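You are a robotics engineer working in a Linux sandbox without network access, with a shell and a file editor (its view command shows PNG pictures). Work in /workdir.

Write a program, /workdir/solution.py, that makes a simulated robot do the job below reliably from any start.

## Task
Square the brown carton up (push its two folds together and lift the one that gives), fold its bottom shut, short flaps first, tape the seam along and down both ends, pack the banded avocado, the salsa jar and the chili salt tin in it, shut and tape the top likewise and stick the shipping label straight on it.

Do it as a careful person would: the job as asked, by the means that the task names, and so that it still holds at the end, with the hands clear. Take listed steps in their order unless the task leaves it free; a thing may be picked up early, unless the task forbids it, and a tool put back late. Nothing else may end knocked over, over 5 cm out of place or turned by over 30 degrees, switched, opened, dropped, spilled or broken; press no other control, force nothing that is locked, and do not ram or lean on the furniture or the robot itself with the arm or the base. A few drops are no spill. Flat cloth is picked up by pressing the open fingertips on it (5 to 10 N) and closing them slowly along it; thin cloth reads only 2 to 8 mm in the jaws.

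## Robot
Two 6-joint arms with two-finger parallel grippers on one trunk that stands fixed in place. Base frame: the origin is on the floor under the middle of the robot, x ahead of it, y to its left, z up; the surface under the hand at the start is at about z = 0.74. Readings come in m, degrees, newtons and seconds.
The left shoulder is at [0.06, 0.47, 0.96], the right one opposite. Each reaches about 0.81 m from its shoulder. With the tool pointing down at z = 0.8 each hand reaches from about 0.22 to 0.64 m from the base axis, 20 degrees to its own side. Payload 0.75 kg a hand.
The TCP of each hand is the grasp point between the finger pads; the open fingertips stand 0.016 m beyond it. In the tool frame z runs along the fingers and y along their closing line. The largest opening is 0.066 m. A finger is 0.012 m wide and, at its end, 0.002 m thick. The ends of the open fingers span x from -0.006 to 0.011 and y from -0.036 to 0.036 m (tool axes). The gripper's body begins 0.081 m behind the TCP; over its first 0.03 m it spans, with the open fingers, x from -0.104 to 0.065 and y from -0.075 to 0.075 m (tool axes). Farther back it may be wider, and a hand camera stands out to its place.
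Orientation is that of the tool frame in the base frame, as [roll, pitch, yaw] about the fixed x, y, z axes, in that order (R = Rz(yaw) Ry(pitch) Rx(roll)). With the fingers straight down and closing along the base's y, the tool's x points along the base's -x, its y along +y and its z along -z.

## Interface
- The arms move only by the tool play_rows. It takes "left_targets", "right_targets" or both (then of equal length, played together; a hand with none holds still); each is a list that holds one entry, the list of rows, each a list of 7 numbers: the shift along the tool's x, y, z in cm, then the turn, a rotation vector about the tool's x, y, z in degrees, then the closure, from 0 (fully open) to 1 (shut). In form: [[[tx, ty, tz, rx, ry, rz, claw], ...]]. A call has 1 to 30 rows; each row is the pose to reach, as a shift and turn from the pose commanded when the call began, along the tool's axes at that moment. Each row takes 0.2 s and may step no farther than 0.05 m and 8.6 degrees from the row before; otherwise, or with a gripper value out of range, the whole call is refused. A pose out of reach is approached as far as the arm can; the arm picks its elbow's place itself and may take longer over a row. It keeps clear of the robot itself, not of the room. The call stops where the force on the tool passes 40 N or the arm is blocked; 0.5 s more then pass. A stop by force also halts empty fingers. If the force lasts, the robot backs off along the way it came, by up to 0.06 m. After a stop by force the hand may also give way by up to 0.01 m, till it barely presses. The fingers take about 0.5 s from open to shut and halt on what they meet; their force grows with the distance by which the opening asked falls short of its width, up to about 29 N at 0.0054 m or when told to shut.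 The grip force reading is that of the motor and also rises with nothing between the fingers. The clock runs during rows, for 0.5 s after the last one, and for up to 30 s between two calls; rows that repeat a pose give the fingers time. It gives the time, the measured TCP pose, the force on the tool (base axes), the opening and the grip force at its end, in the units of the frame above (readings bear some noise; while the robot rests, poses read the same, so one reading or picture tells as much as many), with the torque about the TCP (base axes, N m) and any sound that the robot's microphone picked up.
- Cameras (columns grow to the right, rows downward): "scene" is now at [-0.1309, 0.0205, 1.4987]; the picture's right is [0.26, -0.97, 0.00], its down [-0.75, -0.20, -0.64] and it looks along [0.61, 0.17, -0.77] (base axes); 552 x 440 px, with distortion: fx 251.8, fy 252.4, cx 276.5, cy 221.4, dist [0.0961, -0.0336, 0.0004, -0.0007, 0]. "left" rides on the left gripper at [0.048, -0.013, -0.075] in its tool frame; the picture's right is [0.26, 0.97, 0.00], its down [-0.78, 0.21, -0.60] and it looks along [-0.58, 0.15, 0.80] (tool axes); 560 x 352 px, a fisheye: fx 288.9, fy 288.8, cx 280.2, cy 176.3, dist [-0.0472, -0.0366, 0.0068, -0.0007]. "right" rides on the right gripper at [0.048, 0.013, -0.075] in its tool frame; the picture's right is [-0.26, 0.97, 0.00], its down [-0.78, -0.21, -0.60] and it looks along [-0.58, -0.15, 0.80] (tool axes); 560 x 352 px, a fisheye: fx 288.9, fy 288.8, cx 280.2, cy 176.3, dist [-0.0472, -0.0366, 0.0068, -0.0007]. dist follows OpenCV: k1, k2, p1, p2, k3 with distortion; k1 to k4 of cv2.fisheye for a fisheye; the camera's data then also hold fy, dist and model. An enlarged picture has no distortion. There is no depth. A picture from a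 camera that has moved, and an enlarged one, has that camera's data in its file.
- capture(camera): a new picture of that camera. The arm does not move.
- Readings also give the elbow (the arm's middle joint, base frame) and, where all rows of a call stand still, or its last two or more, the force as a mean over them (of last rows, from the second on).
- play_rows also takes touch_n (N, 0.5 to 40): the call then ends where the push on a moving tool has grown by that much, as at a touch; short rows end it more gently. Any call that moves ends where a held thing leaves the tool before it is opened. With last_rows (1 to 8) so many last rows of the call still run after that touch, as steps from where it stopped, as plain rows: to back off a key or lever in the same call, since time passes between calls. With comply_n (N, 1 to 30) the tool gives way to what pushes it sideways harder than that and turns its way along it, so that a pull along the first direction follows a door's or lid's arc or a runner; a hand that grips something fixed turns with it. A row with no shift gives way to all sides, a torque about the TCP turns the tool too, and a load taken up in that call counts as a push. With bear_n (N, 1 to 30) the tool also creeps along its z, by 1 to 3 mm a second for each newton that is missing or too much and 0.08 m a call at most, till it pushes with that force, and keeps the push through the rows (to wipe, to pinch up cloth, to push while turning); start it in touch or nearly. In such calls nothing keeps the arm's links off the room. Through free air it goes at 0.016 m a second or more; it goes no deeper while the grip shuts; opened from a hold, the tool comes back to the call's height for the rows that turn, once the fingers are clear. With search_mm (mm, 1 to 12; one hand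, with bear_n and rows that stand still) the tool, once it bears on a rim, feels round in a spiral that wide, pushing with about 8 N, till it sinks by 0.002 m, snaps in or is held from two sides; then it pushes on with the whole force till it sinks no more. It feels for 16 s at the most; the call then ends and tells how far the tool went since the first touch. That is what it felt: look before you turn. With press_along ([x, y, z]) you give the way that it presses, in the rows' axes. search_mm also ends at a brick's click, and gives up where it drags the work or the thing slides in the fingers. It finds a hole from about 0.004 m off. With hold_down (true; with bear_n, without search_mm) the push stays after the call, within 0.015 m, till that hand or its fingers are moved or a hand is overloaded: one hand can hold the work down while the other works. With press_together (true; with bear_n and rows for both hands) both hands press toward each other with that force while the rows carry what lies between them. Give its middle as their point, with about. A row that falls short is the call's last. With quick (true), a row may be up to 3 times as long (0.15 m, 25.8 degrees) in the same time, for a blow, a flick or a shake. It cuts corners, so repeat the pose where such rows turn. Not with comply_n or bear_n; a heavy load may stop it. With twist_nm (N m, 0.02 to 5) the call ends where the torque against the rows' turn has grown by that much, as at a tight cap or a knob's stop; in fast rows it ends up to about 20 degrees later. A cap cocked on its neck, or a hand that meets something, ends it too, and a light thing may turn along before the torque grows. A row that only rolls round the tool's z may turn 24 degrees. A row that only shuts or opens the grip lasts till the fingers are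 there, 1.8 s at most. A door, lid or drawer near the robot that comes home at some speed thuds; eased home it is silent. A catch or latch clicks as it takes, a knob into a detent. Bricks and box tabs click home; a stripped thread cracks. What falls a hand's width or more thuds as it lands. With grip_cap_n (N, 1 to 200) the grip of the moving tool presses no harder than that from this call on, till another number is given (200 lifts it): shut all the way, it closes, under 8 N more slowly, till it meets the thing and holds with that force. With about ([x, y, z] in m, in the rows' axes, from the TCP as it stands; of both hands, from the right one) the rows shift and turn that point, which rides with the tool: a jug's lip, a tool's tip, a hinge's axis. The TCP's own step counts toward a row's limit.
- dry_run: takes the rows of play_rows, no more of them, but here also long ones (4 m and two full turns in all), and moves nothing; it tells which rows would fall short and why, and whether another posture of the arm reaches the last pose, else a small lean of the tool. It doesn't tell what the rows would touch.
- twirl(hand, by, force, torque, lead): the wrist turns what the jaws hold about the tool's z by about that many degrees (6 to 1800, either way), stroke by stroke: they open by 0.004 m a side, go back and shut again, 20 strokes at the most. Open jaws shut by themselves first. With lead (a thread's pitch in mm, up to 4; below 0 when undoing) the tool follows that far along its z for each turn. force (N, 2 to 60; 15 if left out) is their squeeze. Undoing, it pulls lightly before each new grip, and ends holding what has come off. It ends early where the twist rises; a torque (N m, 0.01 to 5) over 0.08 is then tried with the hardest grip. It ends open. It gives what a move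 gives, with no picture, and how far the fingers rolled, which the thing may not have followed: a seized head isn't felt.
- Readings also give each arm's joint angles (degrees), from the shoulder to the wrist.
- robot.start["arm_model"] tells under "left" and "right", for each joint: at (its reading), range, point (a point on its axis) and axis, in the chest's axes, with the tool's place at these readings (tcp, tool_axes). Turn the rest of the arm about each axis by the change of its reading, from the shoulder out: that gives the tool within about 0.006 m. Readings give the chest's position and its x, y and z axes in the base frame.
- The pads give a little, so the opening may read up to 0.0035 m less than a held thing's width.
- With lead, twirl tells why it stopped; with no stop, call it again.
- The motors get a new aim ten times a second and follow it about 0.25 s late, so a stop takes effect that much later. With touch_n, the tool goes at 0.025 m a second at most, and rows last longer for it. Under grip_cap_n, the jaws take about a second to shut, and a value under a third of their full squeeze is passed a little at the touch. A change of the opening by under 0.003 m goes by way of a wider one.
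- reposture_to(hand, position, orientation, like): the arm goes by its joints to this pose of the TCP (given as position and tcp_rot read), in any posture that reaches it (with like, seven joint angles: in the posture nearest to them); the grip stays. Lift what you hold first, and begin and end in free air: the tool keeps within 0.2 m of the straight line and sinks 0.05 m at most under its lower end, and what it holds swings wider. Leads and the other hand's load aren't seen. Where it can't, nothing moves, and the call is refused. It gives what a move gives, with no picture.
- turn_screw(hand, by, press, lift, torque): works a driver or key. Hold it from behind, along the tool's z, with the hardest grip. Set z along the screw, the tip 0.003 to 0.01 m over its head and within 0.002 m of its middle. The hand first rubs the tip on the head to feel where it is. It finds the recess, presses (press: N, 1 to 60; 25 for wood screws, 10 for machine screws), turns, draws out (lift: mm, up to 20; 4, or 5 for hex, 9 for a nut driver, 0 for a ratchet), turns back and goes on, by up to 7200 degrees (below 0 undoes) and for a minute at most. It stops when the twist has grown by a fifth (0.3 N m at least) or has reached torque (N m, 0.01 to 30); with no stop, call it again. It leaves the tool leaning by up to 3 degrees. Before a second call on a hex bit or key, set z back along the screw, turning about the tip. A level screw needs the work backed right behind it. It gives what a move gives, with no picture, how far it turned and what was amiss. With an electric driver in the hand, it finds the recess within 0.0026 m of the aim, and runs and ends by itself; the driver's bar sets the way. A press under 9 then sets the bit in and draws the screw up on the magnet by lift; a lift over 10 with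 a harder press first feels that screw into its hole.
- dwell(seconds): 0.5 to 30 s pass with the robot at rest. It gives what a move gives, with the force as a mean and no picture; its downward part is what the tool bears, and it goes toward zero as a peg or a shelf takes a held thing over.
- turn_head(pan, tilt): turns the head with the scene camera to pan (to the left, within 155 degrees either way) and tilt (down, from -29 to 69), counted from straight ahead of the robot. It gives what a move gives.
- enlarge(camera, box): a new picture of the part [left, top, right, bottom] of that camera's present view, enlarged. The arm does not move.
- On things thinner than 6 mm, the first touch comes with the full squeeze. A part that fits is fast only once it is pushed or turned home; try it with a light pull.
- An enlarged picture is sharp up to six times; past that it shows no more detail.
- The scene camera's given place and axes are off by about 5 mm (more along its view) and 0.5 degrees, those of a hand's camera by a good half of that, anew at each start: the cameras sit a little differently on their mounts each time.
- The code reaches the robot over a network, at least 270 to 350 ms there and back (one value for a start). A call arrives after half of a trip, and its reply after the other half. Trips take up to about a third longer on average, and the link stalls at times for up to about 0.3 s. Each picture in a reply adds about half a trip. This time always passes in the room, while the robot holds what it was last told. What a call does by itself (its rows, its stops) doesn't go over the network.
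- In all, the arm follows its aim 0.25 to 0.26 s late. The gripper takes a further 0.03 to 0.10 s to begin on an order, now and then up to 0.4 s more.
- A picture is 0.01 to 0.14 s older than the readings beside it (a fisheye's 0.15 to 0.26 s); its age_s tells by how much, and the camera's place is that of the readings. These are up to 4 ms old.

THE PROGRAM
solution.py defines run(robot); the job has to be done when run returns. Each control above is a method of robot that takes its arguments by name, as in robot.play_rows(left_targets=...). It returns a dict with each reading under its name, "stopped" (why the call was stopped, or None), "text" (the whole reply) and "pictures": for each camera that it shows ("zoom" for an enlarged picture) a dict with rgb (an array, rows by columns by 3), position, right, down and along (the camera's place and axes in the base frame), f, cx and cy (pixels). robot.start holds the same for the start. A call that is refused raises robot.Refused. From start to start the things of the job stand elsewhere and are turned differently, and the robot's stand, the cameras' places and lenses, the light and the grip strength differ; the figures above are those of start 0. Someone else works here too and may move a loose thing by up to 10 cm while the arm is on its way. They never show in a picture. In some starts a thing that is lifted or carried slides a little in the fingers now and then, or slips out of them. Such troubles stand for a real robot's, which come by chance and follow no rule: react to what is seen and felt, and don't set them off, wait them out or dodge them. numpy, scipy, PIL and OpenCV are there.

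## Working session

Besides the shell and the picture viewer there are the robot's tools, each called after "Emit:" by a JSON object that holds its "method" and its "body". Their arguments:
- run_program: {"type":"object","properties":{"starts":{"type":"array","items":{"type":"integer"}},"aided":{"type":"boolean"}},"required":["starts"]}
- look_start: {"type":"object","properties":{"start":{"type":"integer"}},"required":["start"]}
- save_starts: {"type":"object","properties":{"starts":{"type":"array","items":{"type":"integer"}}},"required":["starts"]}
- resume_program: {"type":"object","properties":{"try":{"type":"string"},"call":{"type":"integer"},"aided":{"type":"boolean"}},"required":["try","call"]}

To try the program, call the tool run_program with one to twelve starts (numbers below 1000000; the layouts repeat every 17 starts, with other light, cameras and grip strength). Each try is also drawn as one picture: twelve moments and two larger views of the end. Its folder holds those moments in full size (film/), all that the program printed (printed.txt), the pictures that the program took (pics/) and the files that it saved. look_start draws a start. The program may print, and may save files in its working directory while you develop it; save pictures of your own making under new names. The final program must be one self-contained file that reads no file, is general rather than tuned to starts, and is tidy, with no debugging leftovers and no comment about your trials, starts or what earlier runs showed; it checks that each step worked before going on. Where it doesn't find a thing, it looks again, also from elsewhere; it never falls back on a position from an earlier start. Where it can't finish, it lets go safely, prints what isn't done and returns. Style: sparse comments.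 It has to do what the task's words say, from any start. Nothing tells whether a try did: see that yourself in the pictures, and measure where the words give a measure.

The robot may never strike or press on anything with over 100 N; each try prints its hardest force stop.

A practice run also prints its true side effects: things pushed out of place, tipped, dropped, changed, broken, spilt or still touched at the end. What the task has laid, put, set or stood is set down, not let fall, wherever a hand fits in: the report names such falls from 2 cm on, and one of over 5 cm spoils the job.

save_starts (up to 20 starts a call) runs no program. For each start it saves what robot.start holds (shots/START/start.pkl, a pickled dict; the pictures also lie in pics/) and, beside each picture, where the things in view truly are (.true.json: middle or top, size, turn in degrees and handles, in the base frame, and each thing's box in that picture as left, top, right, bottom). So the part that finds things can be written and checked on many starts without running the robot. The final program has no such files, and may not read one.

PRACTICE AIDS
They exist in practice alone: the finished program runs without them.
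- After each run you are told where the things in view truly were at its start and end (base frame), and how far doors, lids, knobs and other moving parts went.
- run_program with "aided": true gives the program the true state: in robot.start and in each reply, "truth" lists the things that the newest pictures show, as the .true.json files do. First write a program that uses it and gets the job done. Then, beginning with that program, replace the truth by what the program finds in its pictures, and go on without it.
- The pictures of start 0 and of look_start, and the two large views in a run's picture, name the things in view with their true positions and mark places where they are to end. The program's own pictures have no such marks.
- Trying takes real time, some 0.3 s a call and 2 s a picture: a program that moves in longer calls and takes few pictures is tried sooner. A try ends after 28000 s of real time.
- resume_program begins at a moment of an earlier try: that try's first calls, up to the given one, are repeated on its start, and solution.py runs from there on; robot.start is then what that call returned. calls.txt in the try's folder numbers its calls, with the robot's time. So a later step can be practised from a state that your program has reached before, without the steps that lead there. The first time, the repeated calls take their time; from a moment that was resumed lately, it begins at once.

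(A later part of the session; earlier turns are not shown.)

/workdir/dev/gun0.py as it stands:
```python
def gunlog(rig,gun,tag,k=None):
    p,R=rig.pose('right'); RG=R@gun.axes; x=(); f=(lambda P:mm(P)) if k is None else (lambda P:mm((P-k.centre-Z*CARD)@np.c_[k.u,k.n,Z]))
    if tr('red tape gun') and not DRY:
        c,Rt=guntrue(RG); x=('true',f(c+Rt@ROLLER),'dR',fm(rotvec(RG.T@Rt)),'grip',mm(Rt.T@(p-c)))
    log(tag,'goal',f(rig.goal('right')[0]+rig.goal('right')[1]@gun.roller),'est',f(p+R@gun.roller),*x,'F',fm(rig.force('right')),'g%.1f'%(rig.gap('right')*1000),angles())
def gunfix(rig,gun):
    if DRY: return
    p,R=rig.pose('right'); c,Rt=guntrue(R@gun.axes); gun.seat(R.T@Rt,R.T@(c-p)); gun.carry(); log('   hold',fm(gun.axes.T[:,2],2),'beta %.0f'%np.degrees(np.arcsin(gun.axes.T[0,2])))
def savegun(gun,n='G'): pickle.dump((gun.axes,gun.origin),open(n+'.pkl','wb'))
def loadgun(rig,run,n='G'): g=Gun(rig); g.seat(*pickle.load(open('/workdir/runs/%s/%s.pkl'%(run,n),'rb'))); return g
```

View /workdir/tmp/m.png

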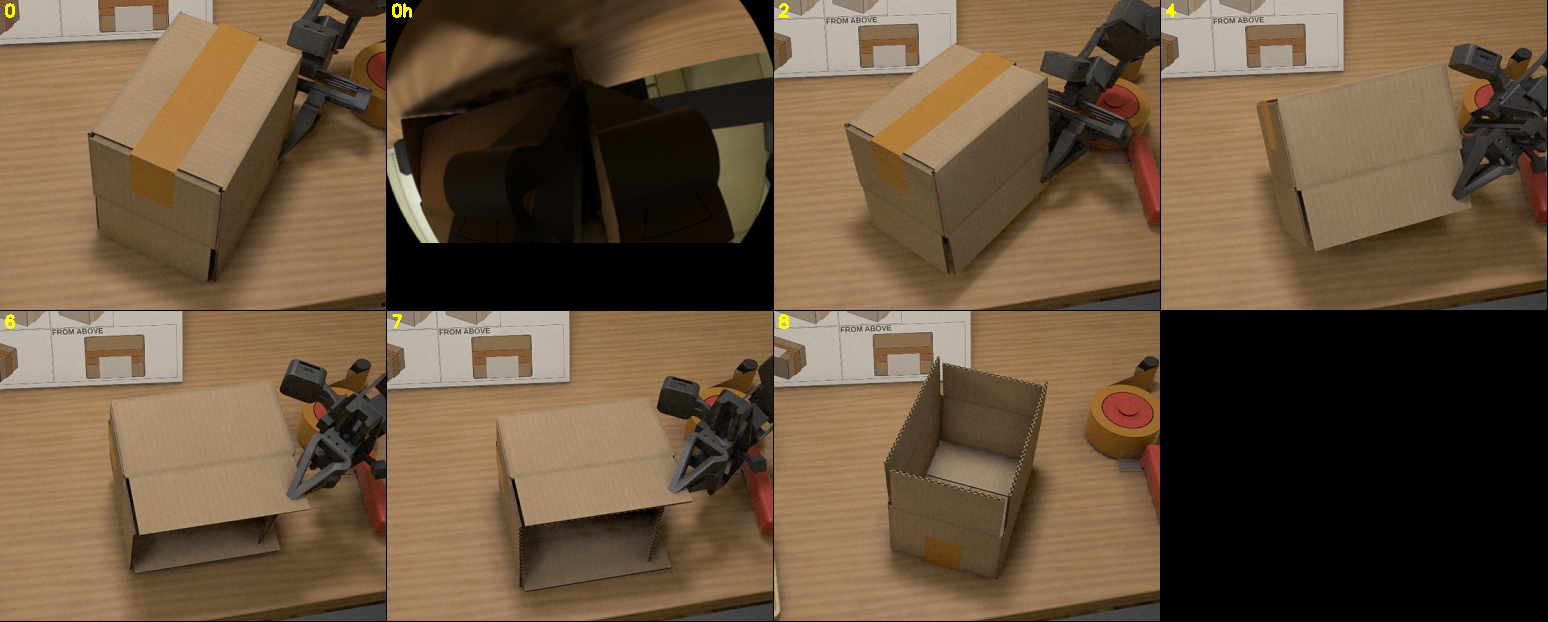

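```bash
cd /workdir; ls; wc -l src/* dev/*; cat mk.sh show.sh
```

```text
__pycache__
dev
dry.py
last.sh
mk.sh
pics
runs
shots
show.sh
solution.py
src
start0
tmp
  412 src/a_core.py
   59 src/b_camera.py
  101 src/c_calib.py
   60 src/dev.py
  111 src/f_flaps.py
   82 src/g_tape.py
   75 src/h_flip.py
   18 dev/aid.py
   30 dev/box0.py
   10 dev/gun0.py
  208 dev/lib0.py
   13 dev/p1.py
   23 dev/p2.py
   18 dev/p3.py
   10 dev/t.py
 1230 total
#!/bin/bash
cd /workdir; cat src/[a-z]_*.py src/dev.py dev/gun0.py dev/box0.py dev/aid.py > tmp/sol.py; cat tmp/sol.py ${1:-dev/t.py} > solution.py; python3 -m py_compile solution.py && python3 dry.py $2
#!/bin/bash
# show.sh [cols] [scale] : log + montage of s_*.png of newest run
rm -f tmp/m.png
d=$(./last.sh); echo $d; cat $d/log.txt | cut -c1-${W:-230} | tail -${N:-60}; tail -5 $d/printed.txt | cut -c1-300
ls $d/s_*.png >/dev/null 2>&1 && python3 tmp/mont2.py ${1:-3} ${2:-0.8} $(ls -tr $d/s_*.png | sort)
```

```bash
cd /workdir; cat src/a_core.py
```

```text
import cv2
import numpy as np
from scipy.optimize import least_squares
from scipy.spatial.transform import Rotation

X, Y, Z = np.eye(3)
HANDS = ('left', 'right')
TABLE = 0.74
TIP = np.array([0.0038, 0, 0.0163])
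JAWS = 0.066


class Failed(Exception):
    pass


# ---------------------------------------------------------------- geometry

def vec(*v):
    return np.array(v, float)


def norm(v):
    return float(np.linalg.norm(v))


def unit(v):
    return np.asarray(v, float) / norm(v)


def turn(rotvec):
    return Rotation.from_rotvec(rotvec, degrees=True).as_matrix()


def rotvec(R):
    return Rotation.from_matrix(R).as_rotvec(degrees=True)


def rz(angle):
    return turn(Z * angle)


def cos(angle):
    return np.cos(np.radians(angle))


def sin(angle):
    return np.sin(np.radians(angle))


def heading(v):
    return float(np.degrees(np.arctan2(v[1], v[0])))


def wrap(angle, period=360):
    return (angle + period / 2) % period - period / 2


def soft(error, scale):
    """Residuals that count less and less beyond scale."""
    return error / (1 + (error / scale) ** 2) ** 0.25


def tool(azimuth, tilt, roll=0):
    """Fingers lean by tilt from straight down toward azimuth; at roll 0 they close level."""
    return rz(azimuth) @ turn(-Y * tilt) @ np.diag([-1., 1, -1]) @ rz(roll)


def at_tip(point, R, gap=None, push=None):
    return np.asarray(point, float) - R @ TIP, R, gap, push


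# ---------------------------------------------------------------- arms

SHOULDER = {'left': vec(0.06, 0.47, 0.96), 'right': vec(0.06, -0.47, 0.96)}
SENSE = {'left': vec(-1, 1, 1, -1, 1, -1), 'right': np.ones(6)}
LOW, HIGH = vec(-175, -104, 2, -175, -105, -175), vec(175, 70, 178, 175, 126, 175)
STIFFNESS, FRICTION = vec(75, 260, 260, 55, 110, 20), vec(0.05, 0.7, 0.5, 0.2, 0.2, 0.15)
UPPER_ARM, FOREARM, HAND = vec(0.05955, 0, 0.3), 0.3, 0.1996
FLANGE = turn(Y * 90)
ASIDE = vec(0, -30, 115)


def forward(hand, q):
    """TCP, tool axes and Jacobian at the joint angles q."""
    q = q * SENSE[hand]
    waist = rz(q[0])
    fore = waist @ turn(Y * (q[1] + q[2] - 90))
    rolled = fore @ turn(X * q[3])
    bent = rolled @ turn(Y * q[4])
    base = SHOULDER[hand]
    elbow = base + waist @ turn(Y * q[1]) @ UPPER_ARM
    wrist = elbow + fore[:, 0] * FOREARM
    p = wrist + bent[:, 0] * HAND
    axes = np.array([Z, waist[:, 1], waist[:, 1], fore[:, 0], rolled[:, 1], bent[:, 0]])
    arms = p - np.array([base, base, elbow, wrist, wrist, wrist])
    return p, bent @ turn(X * q[5]) @ FLANGE, np.c_[np.cross(axes, arms), axes].T * SENSE[hand]


def inverse(hand, p, R, near=None):
    """Joint angles for a pose (the wrist posture nearest to near), or None beyond reach."""
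    d = p - R[:, 2] * HAND - SHOULDER[hand]
    upper, span = norm(UPPER_ARM), norm(d)
    if not 0.05 < span < upper + FOREARM:
        return None
    crank = np.degrees(np.arctan2(UPPER_ARM[0], UPPER_ARM[2]))
    inner = np.degrees(np.arccos((upper ** 2 + FOREARM ** 2 - span ** 2) / (2 * upper * FOREARM)))
    lift = np.degrees(np.arctan2(np.hypot(d[0], d[1]), d[2])
                      - np.arccos((upper ** 2 + span ** 2 - FOREARM ** 2) / (2 * upper * span)))
    arm = [heading(d), lift - crank, 180 - inner + crank]
    M = (rz(arm[0]) @ turn(Y * (arm[1] + arm[2] - 90))).T @ R @ FLANGE.T
    a, b, c = np.degrees([np.arctan2(M[1, 0], -M[2, 0]), np.arccos(np.clip(M[0, 0], -1, 1)),
                          np.arctan2(M[0, 1], M[0, 2])])
    q = vec(*arm, a, b, c) * SENSE[hand]
    return q if near is None else min(q, flipped(q), key=lambda q: np.abs(q - near).sum())


def flipped(q):
    return vec(*q[:3], wrap(q[3] + 180), -q[4], wrap(q[5] + 180))


def in_range(q, margin=0):
    return q is not None and (q > LOW + margin).all() and (q < HIGH - margin).all()


def between(a, b, t):
    return a[0] + t * (b[0] - a[0]), a[1] @ turn(t * rotvec(a[1].T @ b[1]))


def joint_way(hand, a, b):
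    """Poses on the straight way between the joint angles a and b."""
    fine = [forward(hand, a + t * (b - a))[:2] for t in np.linspace(0, 1, 21)]
    rows = max(max(norm(q - p) / 0.034, norm(rotvec(R.T @ S)) / 6.5) for (p, R), (q, S) in zip(fine, fine[1:]))
    return [forward(hand, a + t * (b - a))[:2] for t in np.linspace(0, 1, int(20 * rows) + 2)[1:]]


def posture(hand, way, now=None):
    """The first joint angles with which the arm follows way best, and its least margin (degrees) on it."""
    poses = way[:1]
    for a, b in zip(way, way[1:]):
        n = int(max(norm(b[0] - a[0]) / 0.04, norm(rotvec(a[1].T @ b[1])) / 10)) + 1
        poses += [between(a, b, k / n) for k in range(1, n + 1)]
    plain = [inverse(hand, *pose[:2]) for pose in poses]
    if any(q is None for q in plain):
        return None, -180
    options = []
    for first in (plain[0], flipped(plain[0])):
        qs = [first]
        for q in plain[1:]:
            qs.append(min(q, flipped(q), key=lambda q: np.abs(q - qs[-1]).sum()))
        qs = np.array(qs)
        jump = np.abs(np.diff(qs, axis=0)).max(initial=0)
        options.append((first, min((qs - LOW).min(), (HIGH - qs).min(), qs[:, 2].min() - 12, 60 - jump)))
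    return max(options, key=lambda o: o[1] if now is None else min(o[1], 15) - np.abs(o[0] - now).max() / 100)


def lattice(*spans):
    """Points (m) that fill a box given by its three spans in mm."""
    ticks = [np.linspace(a, b, int(np.ceil(abs(b - a) / 16)) + 1) for a, b in spans]
    return np.stack(np.meshgrid(*ticks), -1).reshape(-1, 3) / 1000


HAND_BODY = np.vstack([lattice((-18, 18), (-76, 76), (-70, -100)), lattice((45, 65), (-23, 23), (-65, -85)),
                       lattice((-80, -55), (-21, 21), (-86, -86)), lattice((-110, -80), (-21, 21), (-92, -138)),
                       lattice((-35, 35), (-35, 35), (-110, -190))])
FINGER = np.vstack([lattice(xs, ys, (z, z)) for xs, ys, z in (
    ((-1.5, 9.1), (0.7, 0.7), 16.3), ((-6.5, 11.4), (2, 7.5), 2), ((-11.6, 13.6), (3, 14), -12),
    ((-19, 20), (4, 18), -30), ((-26, 26), (5, 22), -48))])


def hand_points(p, R, gap=None):
    finger = FINGER + Y * (JAWS if gap is None else gap) / 2
    return p + np.vstack([HAND_BODY, finger, finger * vec(1, -1, 1)]) @ R.T


def stretch(hand, p, R):
    return norm(p - R[:, 2] * HAND - SHOULDER[hand])


class Block:
    def __init__(self, centre, axes, size):
        self.centre, self.axes, self.half = centre, axes, np.asarray(size) / 2

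    def distance(self, points):
        d = np.abs((points - self.centre) @ self.axes) - self.half
        return np.linalg.norm(np.maximum(d, 0), axis=-1) + np.minimum(d.max(-1), 0)


def sag_torque(hand, q):
    """Joint torques of that part of the arm's weight which its motors leave uncompensated."""
    p, R, J = forward(hand, q)
    waist, wrist = rz(q[0] * SENSE[hand][0]), p - R[:, 2] * HAND
    elbow = SHOULDER[hand] + waist @ turn(Y * q[1]) @ UPPER_ARM
    pivots = np.array([SHOULDER[hand]] * 2 + [elbow] + [wrist] * 3)
    masses = ((0.46, 0.6 * elbow + 0.4 * SHOULDER[hand], 2), (0.42, 0.62 * wrist + 0.38 * elbow, 3),
              (0.48, wrist + R[:, 2] * 0.11, 6))
    return sum(9.81 * m * (np.cross(c - pivots, Z) * J[3:].T).sum(1) * (np.arange(6) < n) for m, c, n in masses)


class Arm:
    """Where an arm is wanted (goal, jaws, push) and what its soft joints have to be told for that."""

    def __init__(self, hand):
        self.hand, self.offset, self.drag, self.trim = hand, np.zeros(6), np.zeros(6), np.zeros(6)
        self.push, self.load, self.lever = np.zeros(3), (0, np.zeros(3)), TIP
        self.held = np.zeros((0, 3))
        self.goal = self.command = self.jaws = self.q = self.aim = None

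    def told(self, q, push):
        p, R, J = forward(self.hand, q)
        weight = Z * 9.81 * self.load[0]
        wrench = np.r_[push + weight, np.cross(R @ self.lever, push) + np.cross(R @ self.load[1], weight)]
        aim = q + np.degrees((J.T @ wrench + sag_torque(self.hand, q)) / STIFFNESS) + self.trim
        if self.aim is not None:
            self.drag = np.clip(self.drag + 12 * (aim - self.aim), -FRICTION, FRICTION)
        self.q, self.aim = q, aim
        return aim + self.drag - self.offset


class Rig:
    """The two arms in true coordinates."""

    def __init__(self, robot):
        self.robot, self.reply, self.ceiling = robot, robot.start, 0.84
        self.arms = {h: Arm(h) for h in HANDS}
        for h, arm in self.arms.items():
            self.adopt(h)
            arm.jaws = self.gap(h)

    def call(self, name, **args):
        reply = getattr(self.robot, name)(**args)
        if 'left_position' in reply:
            self.reply = reply
        return reply

    def reading(self, hand):
        R = Rotation.from_euler('xyz', self.reply[hand + '_tcp_rot'], degrees=True).as_matrix()
        return np.array(self.reply[hand + '_position']), R

    def joints(self, hand):
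        coarse = np.delete(np.array(self.reply[hand + '_joint angles'], float), 2)
        p, R, J = forward(hand, coarse)
        seen_p, seen_R = self.reading(hand)
        error = np.r_[seen_p - p, np.radians(rotvec(seen_R @ R.T)) * 0.05]
        J = J * vec(1, 1, 1, 0.05, 0.05, 0.05)[:, None]
        return coarse + np.degrees(np.linalg.solve(J.T @ J + 1e-2 * np.eye(6), J.T @ error))

    def pose(self, hand):
        return forward(hand, self.joints(hand) + self.arms[hand].offset)[:2]

    def tip(self, hand):
        p, R = self.pose(hand)
        return p + R @ TIP

    def goal(self, hand):
        return self.arms[hand].goal

    def force(self, hand):
        return np.array(self.reply[hand + '_contact_force'])

    def gap(self, hand):
        return self.reply[hand + '_finger_gap']

    def adopt(self, hand):
        """After a stop the robot holds the measured pose as its command."""
        arm = self.arms[hand]
        arm.command, arm.goal, arm.push = self.reading(hand), self.pose(hand), np.zeros(3)
        arm.q, arm.aim, arm.drag = self.joints(hand) + arm.offset, None, np.zeros(6)

    def reposture(self, hand, p, R, like=None):
        arm, q = self.arms[hand], inverse(hand, p, R, like)
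        if not in_range(q):
            raise Failed(f'the {hand} hand cannot reach {np.round(p, 2)}')
        arm.trim, arm.push = np.zeros(6), np.zeros(3)
        q = arm.told(q, arm.push)
        arm.command, arm.goal = forward(hand, q)[:2], (np.array(p, float), R)
        angles = Rotation.from_matrix(arm.command[1]).as_euler('xyz', degrees=True)
        if self.call('reposture_to', hand=hand, position=arm.command[0].tolist(), orientation=angles.tolist(),
                     like=np.insert(q, 2, 0).tolist())['stopped']:
            self.adopt(hand)
            raise Failed(f'the {hand} arm was stopped on its way')

    def lowest(self, hand, p, R):
        return np.vstack([hand_points(p, R), p + self.arms[hand].held @ R.T])[:, 2].min()

    def raised(self, hand, p, R):
        """The pose lifted until the hand is over everything on the table, and drawn in where that is out of reach."""
        p = p + Z * max(0, self.ceiling + 0.015 - self.lowest(hand, p, R))
        while stretch(hand, p, R) > 0.596:
            p = p + unit((SHOULDER[hand] - p + R[:, 2] * HAND) * vec(1, 1, 0)) * 0.005
        return p, R

    def swing(self, hand, q):
        """Goes to the joint angles q, by way of the arm's own side if the hand would dip on the direct way."""
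        arm, stops = self.arms[hand], [q]
        if min(self.lowest(hand, *pose) for pose in joint_way(hand, arm.q, q)) < self.ceiling:
            stops = [np.r_[ASIDE, arm.q[3:]], np.r_[ASIDE, q[3:]], q]
        arm.trim = np.zeros(6)
        for stop in stops:
            if arm.q[4] * stop[4] < 0:
                straight = arm.q + (stop - arm.q) * arm.q[4] / (arm.q[4] - stop[4])
                before, after = (np.r_[straight[:4], 15 * np.sign(a[4]), straight[5]] for a in (arm.q, stop))
                self.follow(hand, before)
                self.reposture(hand, *forward(hand, after)[:2], after)
            self.follow(hand, stop)

    def follow(self, hand, q):
        arm = self.arms[hand]
        self.play({hand: [(*pose, arm.jaws, np.zeros(3)) for pose in joint_way(hand, arm.q, q)]})
        if np.abs(self.joints(hand) + arm.offset - q).max() > 12:
            self.reposture(hand, *forward(hand, q)[:2], q)

    def rise(self, hand):
        self.move(**{hand: self.raised(hand, *self.goal(hand))})

    def enter(self, hand, way):
        """Goes over everything to the first pose of way, in the posture that suits the rest of it."""
        q, margin = posture(hand, [self.raised(hand, *way[0][:2])] + way, self.arms[hand].q)
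        if margin < 0:
            raise Failed(f'the {hand} hand cannot work at {np.round(way[0][0], 2)}')
        self.rise(hand)
        self.swing(hand, q)
        self.move(**{hand: way[0]})

    def park(self, *hands):
        for hand in hands:
            self.rise(hand)
            self.swing(hand, np.r_[ASIDE, 0, 85, 0])

    def commands(self, rows):
        """What the arms are told for rows, split up where a step would be too long."""
        told = {h: [] for h in rows}
        for row in zip(*rows.values()):
            before = {h: self.arms[h].command for h in rows}
            for h, (p, R, jaws, push) in zip(rows, row):
                arm = self.arms[h]
                arm.goal, arm.jaws, arm.push = (p, R), jaws, push
                arm.command = forward(h, arm.told(inverse(h, p, R, arm.q), push))[:2]
            n = 1 + int(max(max(norm(self.arms[h].command[0] - p) / 0.048, norm(rotvec(R.T @ self.arms[h].command[1])) / 8.3)
                            for h, (p, R) in before.items()))
            for h, arm in ((h, self.arms[h]) for h in rows):
                told[h] += [(*between(before[h], arm.command, k / n), arm.jaws) for k in range(1, n + 1)]
        return told

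    def play(self, rows, **options):
        """Plays rows of (TCP, axes, jaw gap, push) per hand; tells whether all of them ran."""
        for h in rows:
            for p, R, *_ in rows[h]:
                if inverse(h, p, R) is None:
                    raise Failed(f'the {h} hand cannot reach {np.round(p, 2)}')
        start = {h: self.arms[h].command for h in rows}
        told = self.commands(rows)
        for first in range(0, len(next(iter(told.values()))), 30):
            args = {}
            for h in rows:
                p0, R0 = told[h][first - 1][:2] if first else start[h]
                args[h + '_targets'] = [[[*(R0.T @ (p - p0) * 100).tolist(), *rotvec(R0.T @ R).tolist(),
                                          float(np.clip(1 - jaws / JAWS, 0, 1))]
                                         for p, R, jaws in told[h][first:first + 30]]]
            reply = self.call('play_rows', **args, **options)
            if reply['stopped'] or 'out of reach' in reply['text'] or 'now the measured' in reply['text']:
                for h in rows:
                    self.adopt(h)
                return False
        return True

    def move(self, step=0.025, swing=6, rows=1, **args):
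        """Straight moves through waypoints (TCP, axes, gap, push) per hand; None keeps the first three."""
        ways = {h: args.pop(h) for h in HANDS if h in args}
        ways = {h: w if isinstance(w, list) else [w] for h, w in ways.items()}
        now = {h: (*self.goal(h), self.arms[h].jaws, self.arms[h].push) for h in ways}
        path = {h: [] for h in ways}
        for k in range(max(map(len, ways.values()))):
            then, n = {}, rows
            for h, way in ways.items():
                given = (*(way[k] if k < len(way) else ()), None, None, None, None)
                then[h] = [old if new is None else new for old, new in zip((*now[h][:3], np.zeros(3)), given)]
                n = max(n, np.ceil(norm(then[h][0] - now[h][0]) / step), np.ceil(norm(then[h][3] - now[h][3]) / 5),
                        np.ceil(norm(rotvec(now[h][1].T @ then[h][1])) / swing))
            for h in ways:
                (p0, R0, g0, f0), (p1, R1, g1, f1) = now[h], then[h]
                for t in np.arange(1, n + 1) / n:
                    path[h].append((p0 + t * (p1 - p0), R0 @ turn(t * rotvec(R0.T @ R1)),
                                    g0 + t * (g1 - g0), f0 + t * (f1 - f0)))
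            now = then
        return self.play(path, **args)

    def shift(self, hand, by, push=None, **options):
        return self.move(**{hand: (self.goal(hand)[0] + by, None, None, push)}, **options)

    def settle(self, *hands, tolerance=0.0015):
        """Trims the commands until hands that are in free air stand at their goals."""
        for _ in range(3):
            off = [h for h in hands if norm(self.goal(h)[0] - self.pose(h)[0]) > tolerance]
            for h in off:
                arm = self.arms[h]
                arm.trim += 0.8 * (arm.q - self.joints(h) - arm.offset)
            if not off or not self.move(**{h: () for h in off}):
                break

    def lag(self, hand):
        return self.goal(hand)[0] - self.pose(hand)[0]

    def feel(self, hand, way, force, most, step=0.005, lag=0.003):
        """Steps along way until the hand lags behind, then rests there with that force."""
        free = self.lag(hand) @ way
        for _ in range(int(most / step)):
            if not self.shift(hand, way * step, step=0.003) or self.lag(hand) @ way > free + lag:
                p = self.goal(hand)[0] - way * (self.lag(hand) @ way)
                self.move(**{hand: (p, None, None, way * force)})
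                return True
        return False
```

```bash
cd /workdir; cat src/b_camera.py src/c_calib.py src/f_flaps.py
```

```text
# ---------------------------------------------------------------- pictures

class View:
    def __init__(self, picture, correction=np.zeros(6)):
        self.data, self.rgb = picture, picture['rgb'].astype(np.float32)
        self.f, self.centre = picture['f'], vec(picture['cx'], picture['cy'])
        self.size = vec(*picture['rgb'].shape[1::-1])
        self.correct(correction)

    def correct(self, correction):
        d = self.data
        self.axes = turn(correction[:3]) @ np.c_[d['right'], d['down'], d['along']]
        self.origin = np.array(d['position']) + correction[3:]

    def project(self, points):
        """Pixels of points; lens distortion is left out, since only enlarged pictures are measured."""
        v = (np.asarray(points) - self.origin) @ self.axes
        return self.centre + self.f * v[..., :2] / v[..., 2:]

    def ray(self, pixels):
        xy = (np.asarray(pixels, float) - self.centre) / self.f
        return np.concatenate([xy, np.ones_like(xy[..., :1])], -1) @ self.axes.T

    def lift(self, pixels, height):
        d = self.ray(pixels)
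        return self.origin + d * (height - self.origin[2]) / d[..., 2:]

    def metres_per_pixel(self, point):
        return (point - self.origin) @ self.axes[:, 2] / self.f


def sample(image, pixels):
    flat = np.asarray(pixels, np.float32).reshape(1, -1, 2)
    parts = [cv2.remap(image, flat[:, i:i + 30000], None, cv2.INTER_LINEAR, borderMode=cv2.BORDER_REPLICATE)[0]
             for i in range(0, flat.shape[1], 30000)]
    return np.concatenate(parts).reshape(*np.shape(pixels)[:-1], *image.shape[2:])


class Eye:
    """The head camera, with the error of its mount taken out."""

    def __init__(self, rig):
        self.rig, self.correction = rig, np.zeros(6)
        rig.call('turn_head', pan=-10, tilt=48)
        self.whole = rig.call('capture', camera='scene')['pictures']['scene']

    def look(self, point, radius):
        w = self.whole
        v = (point - w['position']) @ np.c_[w['right'], w['down'], w['along']]
        xy = v[:2] / v[2]
        r2 = xy @ xy
        middle = vec(w['cx'], w['cy']) + w['f'] * xy * (1 + w['dist'][0] * r2 + w['dist'][1] * r2 ** 2)
        size = vec(*w['rgb'].shape[1::-1])
        half = np.minimum(size / size[1] * radius * w['f'] / v[2], size / 2)
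        middle = np.clip(middle, half, size - half)
        box = [int(round(c)) for c in (*(middle - half), *(middle + half))]
        return View(self.rig.call('enlarge', camera='scene', box=box)['pictures']['zoom'], self.correction)


# ---------------------------------------------------------------- calibration

PARK = {'left': (vec(0.25, 0.45, 1.04), tool(0, 0)), 'right': (vec(0.25, -0.48, 1.04), tool(0, 0))}
SHOW_POSES = {
    'left': [(0.26, 0.14, 0.92, 160, 45, -160), (0.38, -0.08, 0.90, -110, 50, 0), (0.23, -0.12, 1.05, -110, 60, 0),
             (0.25, -0.21, 0.98, -110, 70, -90), (0.23, -0.17, 1.07, -110, 100, -160),
             (0.39, -0.15, 0.92, -90, 85, -130), (0.29, 0.14, 0.89, -90, 50, -110), (0.24, 0.14, 0.96, -130, 80, -120)],
    'right': [(0.29, -0.28, 0.87, 160, 35, 30), (0.39, -0.29, 0.88, 140, 35, 10), (0.22, -0.20, 1.03, 80, 55, -40),
              (0.22, 0.04, 1.01, 160, 80, 10), (0.26, 0.14, 0.95, 130, 55, 100), (0.31, 0.14, 0.90, 120, 60, 120),
              (0.32, -0.25, 0.94, 140, 75, 130), (0.39, -0.26, 0.93, 70, 75, 120)]}
FINGER_END = np.array([(x, y, 16.3) for x in (-1.5, 9.1) for y in (0.3, 1.1)]
                      + [(x, y, -12) for x in (-11.6, 13.6) for y in (2.7, 14.4)]) / 1000


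def finger_ends(gap):
    """Corners of the ends of both fingers in tool axes, the four at the tip first."""
    return (FINGER_END + Y * gap / 2) * vec([1, 1, 1], [1, -1, 1])[:, None]


def finger_outline(view, p, R, gap):
    """Points of the fingers' outline in tool axes, with their outward normals in the picture."""
    points, normals = [], []
    for corners in finger_ends(gap):
        uv = view.project(p + corners @ R.T)
        hull = cv2.convexHull(uv.astype(np.float32), returnPoints=False)[:, 0]
        for a, b in zip(hull, np.roll(hull, -1)):
            length = norm(uv[b] - uv[a])
            if min(a, b) < 4 and length > 4:
                n = vec(uv[b, 1] - uv[a, 1], uv[a, 0] - uv[b, 0]) / length
                for t in np.linspace(0.15, 0.85, 5 if length > 15 else 2):
                    points.append(corners[a] + t * (corners[b] - corners[a]))
                    normals.append(n * np.sign(n @ (uv[a] - uv.mean(0))))
    return np.array(points), np.array(normals)


class Sighting:
    """One picture of a hand's open fingers."""

    def __init__(self, hand, q, gap, view):
        self.hand, self.q, self.gap, self.view = hand, q, gap, view
        warm = np.log(view.rgb[..., 0] - 0.5 * view.rgb[..., 2] + 30)
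        self.image = cv2.GaussianBlur(warm, (0, 0), 1.2)
        self.points = self.normals = self.found = None

    def pixels(self, x):
        self.view.correct(x[12:])
        p, R, _ = forward(self.hand, self.q + (x[:6] if self.hand == 'left' else x[6:12]))
        return self.view.project(p + self.points @ R.T)

    def search(self, x, reach, each):
        """Finds the outline within reach (m) of where x puts it, as a whole or point by point."""
        self.view.correct(x[12:])
        p, R, _ = forward(self.hand, self.q + (x[:6] if self.hand == 'left' else x[6:12]))
        self.points, self.normals = finger_outline(self.view, p, R, self.gap)
        self.scale = self.view.metres_per_pixel(p)
        uv, n, span = self.pixels(x), self.normals, reach / self.scale
        if each:
            tried = uv + np.arange(-span, span, 0.25)[:, None, None] * n
            rise = sample(self.image, tried + 1.5 * n) - sample(self.image, tried - 1.5 * n)
            self.found, self.weight = tried[rise.argmax(0), np.arange(len(uv))], rise.max(0) > 0.2
        else:
            grid = np.arange(-span, span, 2)
            tried = uv + np.stack(np.meshgrid(grid, grid), -1).reshape(-1, 1, 2)
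            rise = np.clip(sample(self.image, tried + 5 * n) - sample(self.image, tried - 5 * n), -0.6, 0.6)
            self.found, self.weight = tried[rise.mean(1).argmax()], np.full(len(uv), 1.0)

    def errors(self, x):
        return ((self.pixels(x) - self.found) * self.normals).sum(1) * self.scale * 1000 * self.weight


def fit_offsets(sightings):
    """Joint offsets of both arms and the camera's correction that explain the sightings."""
    spread = np.r_[[1, 1, 1, 2.5, 2.5, 2.5] * 2, [0.4] * 3, [0.004] * 3]
    x = np.zeros(18)
    for reach, each in ((0.04, False), (0.012, False), (0.004, True), (0.003, True)):
        for s in sightings:
            s.search(x, reach, each)
        x = least_squares(lambda x: np.concatenate([0.2 * soft(s.errors(x), 1.5) for s in sightings] + [x / spread]),
                          x, x_scale=spread, ftol=1e-4).x
    agree = np.concatenate([(np.abs(s.errors(x)) < 1.5) & s.weight for s in sightings])
    return x, agree.mean()


def calibrate(rig, eye):
    sightings = []
    for hand in HANDS:
        for *p, azimuth, tilt, roll in SHOW_POSES[hand]:
            try:
                rig.reposture(hand, vec(*p), tool(azimuth, tilt, roll))
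            except rig.robot.Refused:
                continue
            sightings.append(Sighting(hand, rig.joints(hand), rig.gap(hand), eye.look(rig.tip(hand), 0.075)))
        rig.reposture(hand, *PARK[hand])
    x, agreement = fit_offsets(sightings)
    if agreement < 0.5:
        raise Failed('the fingers were not seen well enough to guide the arms')
    rig.arms['left'].offset, rig.arms['right'].offset, eye.correction = np.split(x, 3)
    for hand in HANDS:
        rig.move(**{hand: PARK[hand]})


# ---------------------------------------------------------------- the standing carton's flaps

LENGTH, WIDTH, WALL, FLAP, CARD = 0.2, 0.14, 0.102, 0.07, 0.0035
SHORT_DROP = 0.004
UNDERSIDE = vec(0.012, 0, -0.004)


class Carton:
    """Middle of the rim; u runs along the seam away from the robot, n across it to the left."""

    def __init__(self, centre, yaw, skew=0):
        self.centre, self.yaw, self.skew = centre, yaw, skew
        self.u, self.n = rz(yaw)[:, 0], rz(yaw)[:, 1]

    def at(self, along, across=0, up=0):
        return self.centre + self.u * along + self.n * across + Z * up

    def hinge(self, name):
        """Middle of a flap's hinge and the level direction in which the flap folds."""
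        if name in ('near', 'far'):
            side = 1 if name == 'far' else -1
            return self.at(side * LENGTH / 2, 0, -SHORT_DROP), rz(self.skew) @ self.u * -side
        side = 1 if name == 'left' else -1
        return self.at(0, side * WIDTH / 2), self.n * -side

    def on_flap(self, name, angle, radius, off=0):
        """A point over the outer face of a flap that is folded in by angle, and that face's normal."""
        hinge, inward = self.hinge(name)
        normal = Z * sin(angle) - inward * cos(angle)
        return hinge + (inward * sin(angle) + Z * cos(angle)) * radius + normal * (CARD + off), normal


def start_short_flap(rig, carton, name):
    """A finger's sloping back presses on the edge and draws the flap in, which also squares the walls."""
    R = tool(heading(-carton.hinge(name)[1]), 38, -90 if name == 'far' else 90)
    beyond = -carton.hinge(name)[1] * 0.019 - Z * 0.009

    def pose(angle, over=0, force=0):
        return at_tip(carton.on_flap(name, angle, FLAP)[0] + beyond + Z * over, R, 0, -Z * force)

    rig.enter('right', [pose(0, 0.02), pose(45)])
    rig.settle('right')
    rig.move(right=[pose(0, 0.003)] + [pose(a, 0, 6) for a in range(5, 46, 10)], step=0.008)
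    rig.move(right=[pose(30, 0.004), pose(15, 0.015)], step=0.01)
    rig.rise('right')


def short_flap_pose(carton, hand, angle, off=0, force=0):
    name = 'near' if hand == 'left' else 'far'
    point, normal = carton.on_flap(name, angle, np.interp(angle, (30, 110), (0.046, 0.036)), off + 0.002)
    if hand == 'left':
        R = tool(carton.yaw - 35, np.interp(angle, (30, 110), (45, 33)), -120)
    else:
        R = tool(carton.yaw + 180, np.interp(angle, (30, 110), (12, 0)), 90)
        point = point + carton.n * 0.006
    return at_tip(point, R, 0, -normal * force)


def fold_short_flaps(rig, carton):
    """Both hands bend the short flaps far in, each taking the other's push."""
    for h in HANDS:
        rig.enter(h, [short_flap_pose(carton, h, 10, 0.012)] + [short_flap_pose(carton, h, a) for a in (60, 130)])
    rig.settle(*HANDS)
    rig.move(**{h: [short_flap_pose(carton, h, a, 0, min(4, a / 20)) for a in range(15, 136, 15)] for h in HANDS},
             step=0.008)
    rig.call('dwell', seconds=15)
    rig.move(**{h: [short_flap_pose(carton, h, a, 0.004) for a in range(120, 44, -25)] for h in HANDS}, step=0.01)
    for h in HANDS:
        rig.rise(h)


def edge_pose(carton, hand, angle, over=0, force=0):
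    """The finger's underside lies on a long flap's edge and pins the carton down while it drags the flap in."""
    point = carton.on_flap(hand, angle, FLAP)[0] + Z * over
    along, swerve = (-0.04, 25) if hand == 'left' else (0, 0)
    R = tool(heading(carton.hinge(hand)[1]) + swerve, np.interp(angle, (60, 90), (62, 57)))
    contact = UNDERSIDE + Z * np.interp(angle, (55, 90), (0, 0.026))
    return point + carton.u * along - R @ contact, R, 0, -Z * force


def fold_long_flap(rig, carton, hand, to):
    rig.enter(hand, [edge_pose(carton, hand, 0, 0.02)] + [edge_pose(carton, hand, a) for a in (0, 45, 90)])
    rig.settle(hand)
    rig.move(**{hand: [edge_pose(carton, hand, a, 0, 6) for a in np.linspace(0, to, 7)]}, step=0.007)


def leave_long_flap(rig, carton, hand):
    rig.move(**{hand: [edge_pose(carton, hand, a, 0.004) for a in (75, 60, 45)] + [edge_pose(carton, hand, 40, 0.02)]},
             step=0.008)
    rig.rise(hand)


def fold_first_long_flap(rig, carton):
    """The right hand keeps the short flaps down, or the long one would jam on their edges."""
    R = tool(carton.yaw + 90, 3, 180)
    rig.enter('right', [at_tip(carton.at(0, -0.03, 0.045), R, JAWS), at_tip(carton.at(0, -0.03, -0.012), R)])
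    rig.settle('right')
    rig.move(right=[at_tip(carton.at(0, -0.03, 0.012), R),
                    at_tip(carton.at(0, -0.03, -0.012), R, 0.06, -Z * 3)], step=0.008)
    fold_long_flap(rig, carton, 'left', 65)
    rig.rise('right')
    rig.move(left=[edge_pose(carton, 'left', a, 0, 8) for a in (78, 90)], step=0.007)
    leave_long_flap(rig, carton, 'left')


def hold_flaps_shut(rig, carton):
    R = tool(carton.yaw - 20, 45)
    rig.enter('left', [at_tip(carton.at(-0.06, 0, 0.065), R, JAWS), at_tip(carton.at(-0.06), R)])
    rig.settle('left')
    rig.move(left=at_tip(carton.at(-0.06, 0, 0.007), R, JAWS, -Z * 15), step=0.006)
```

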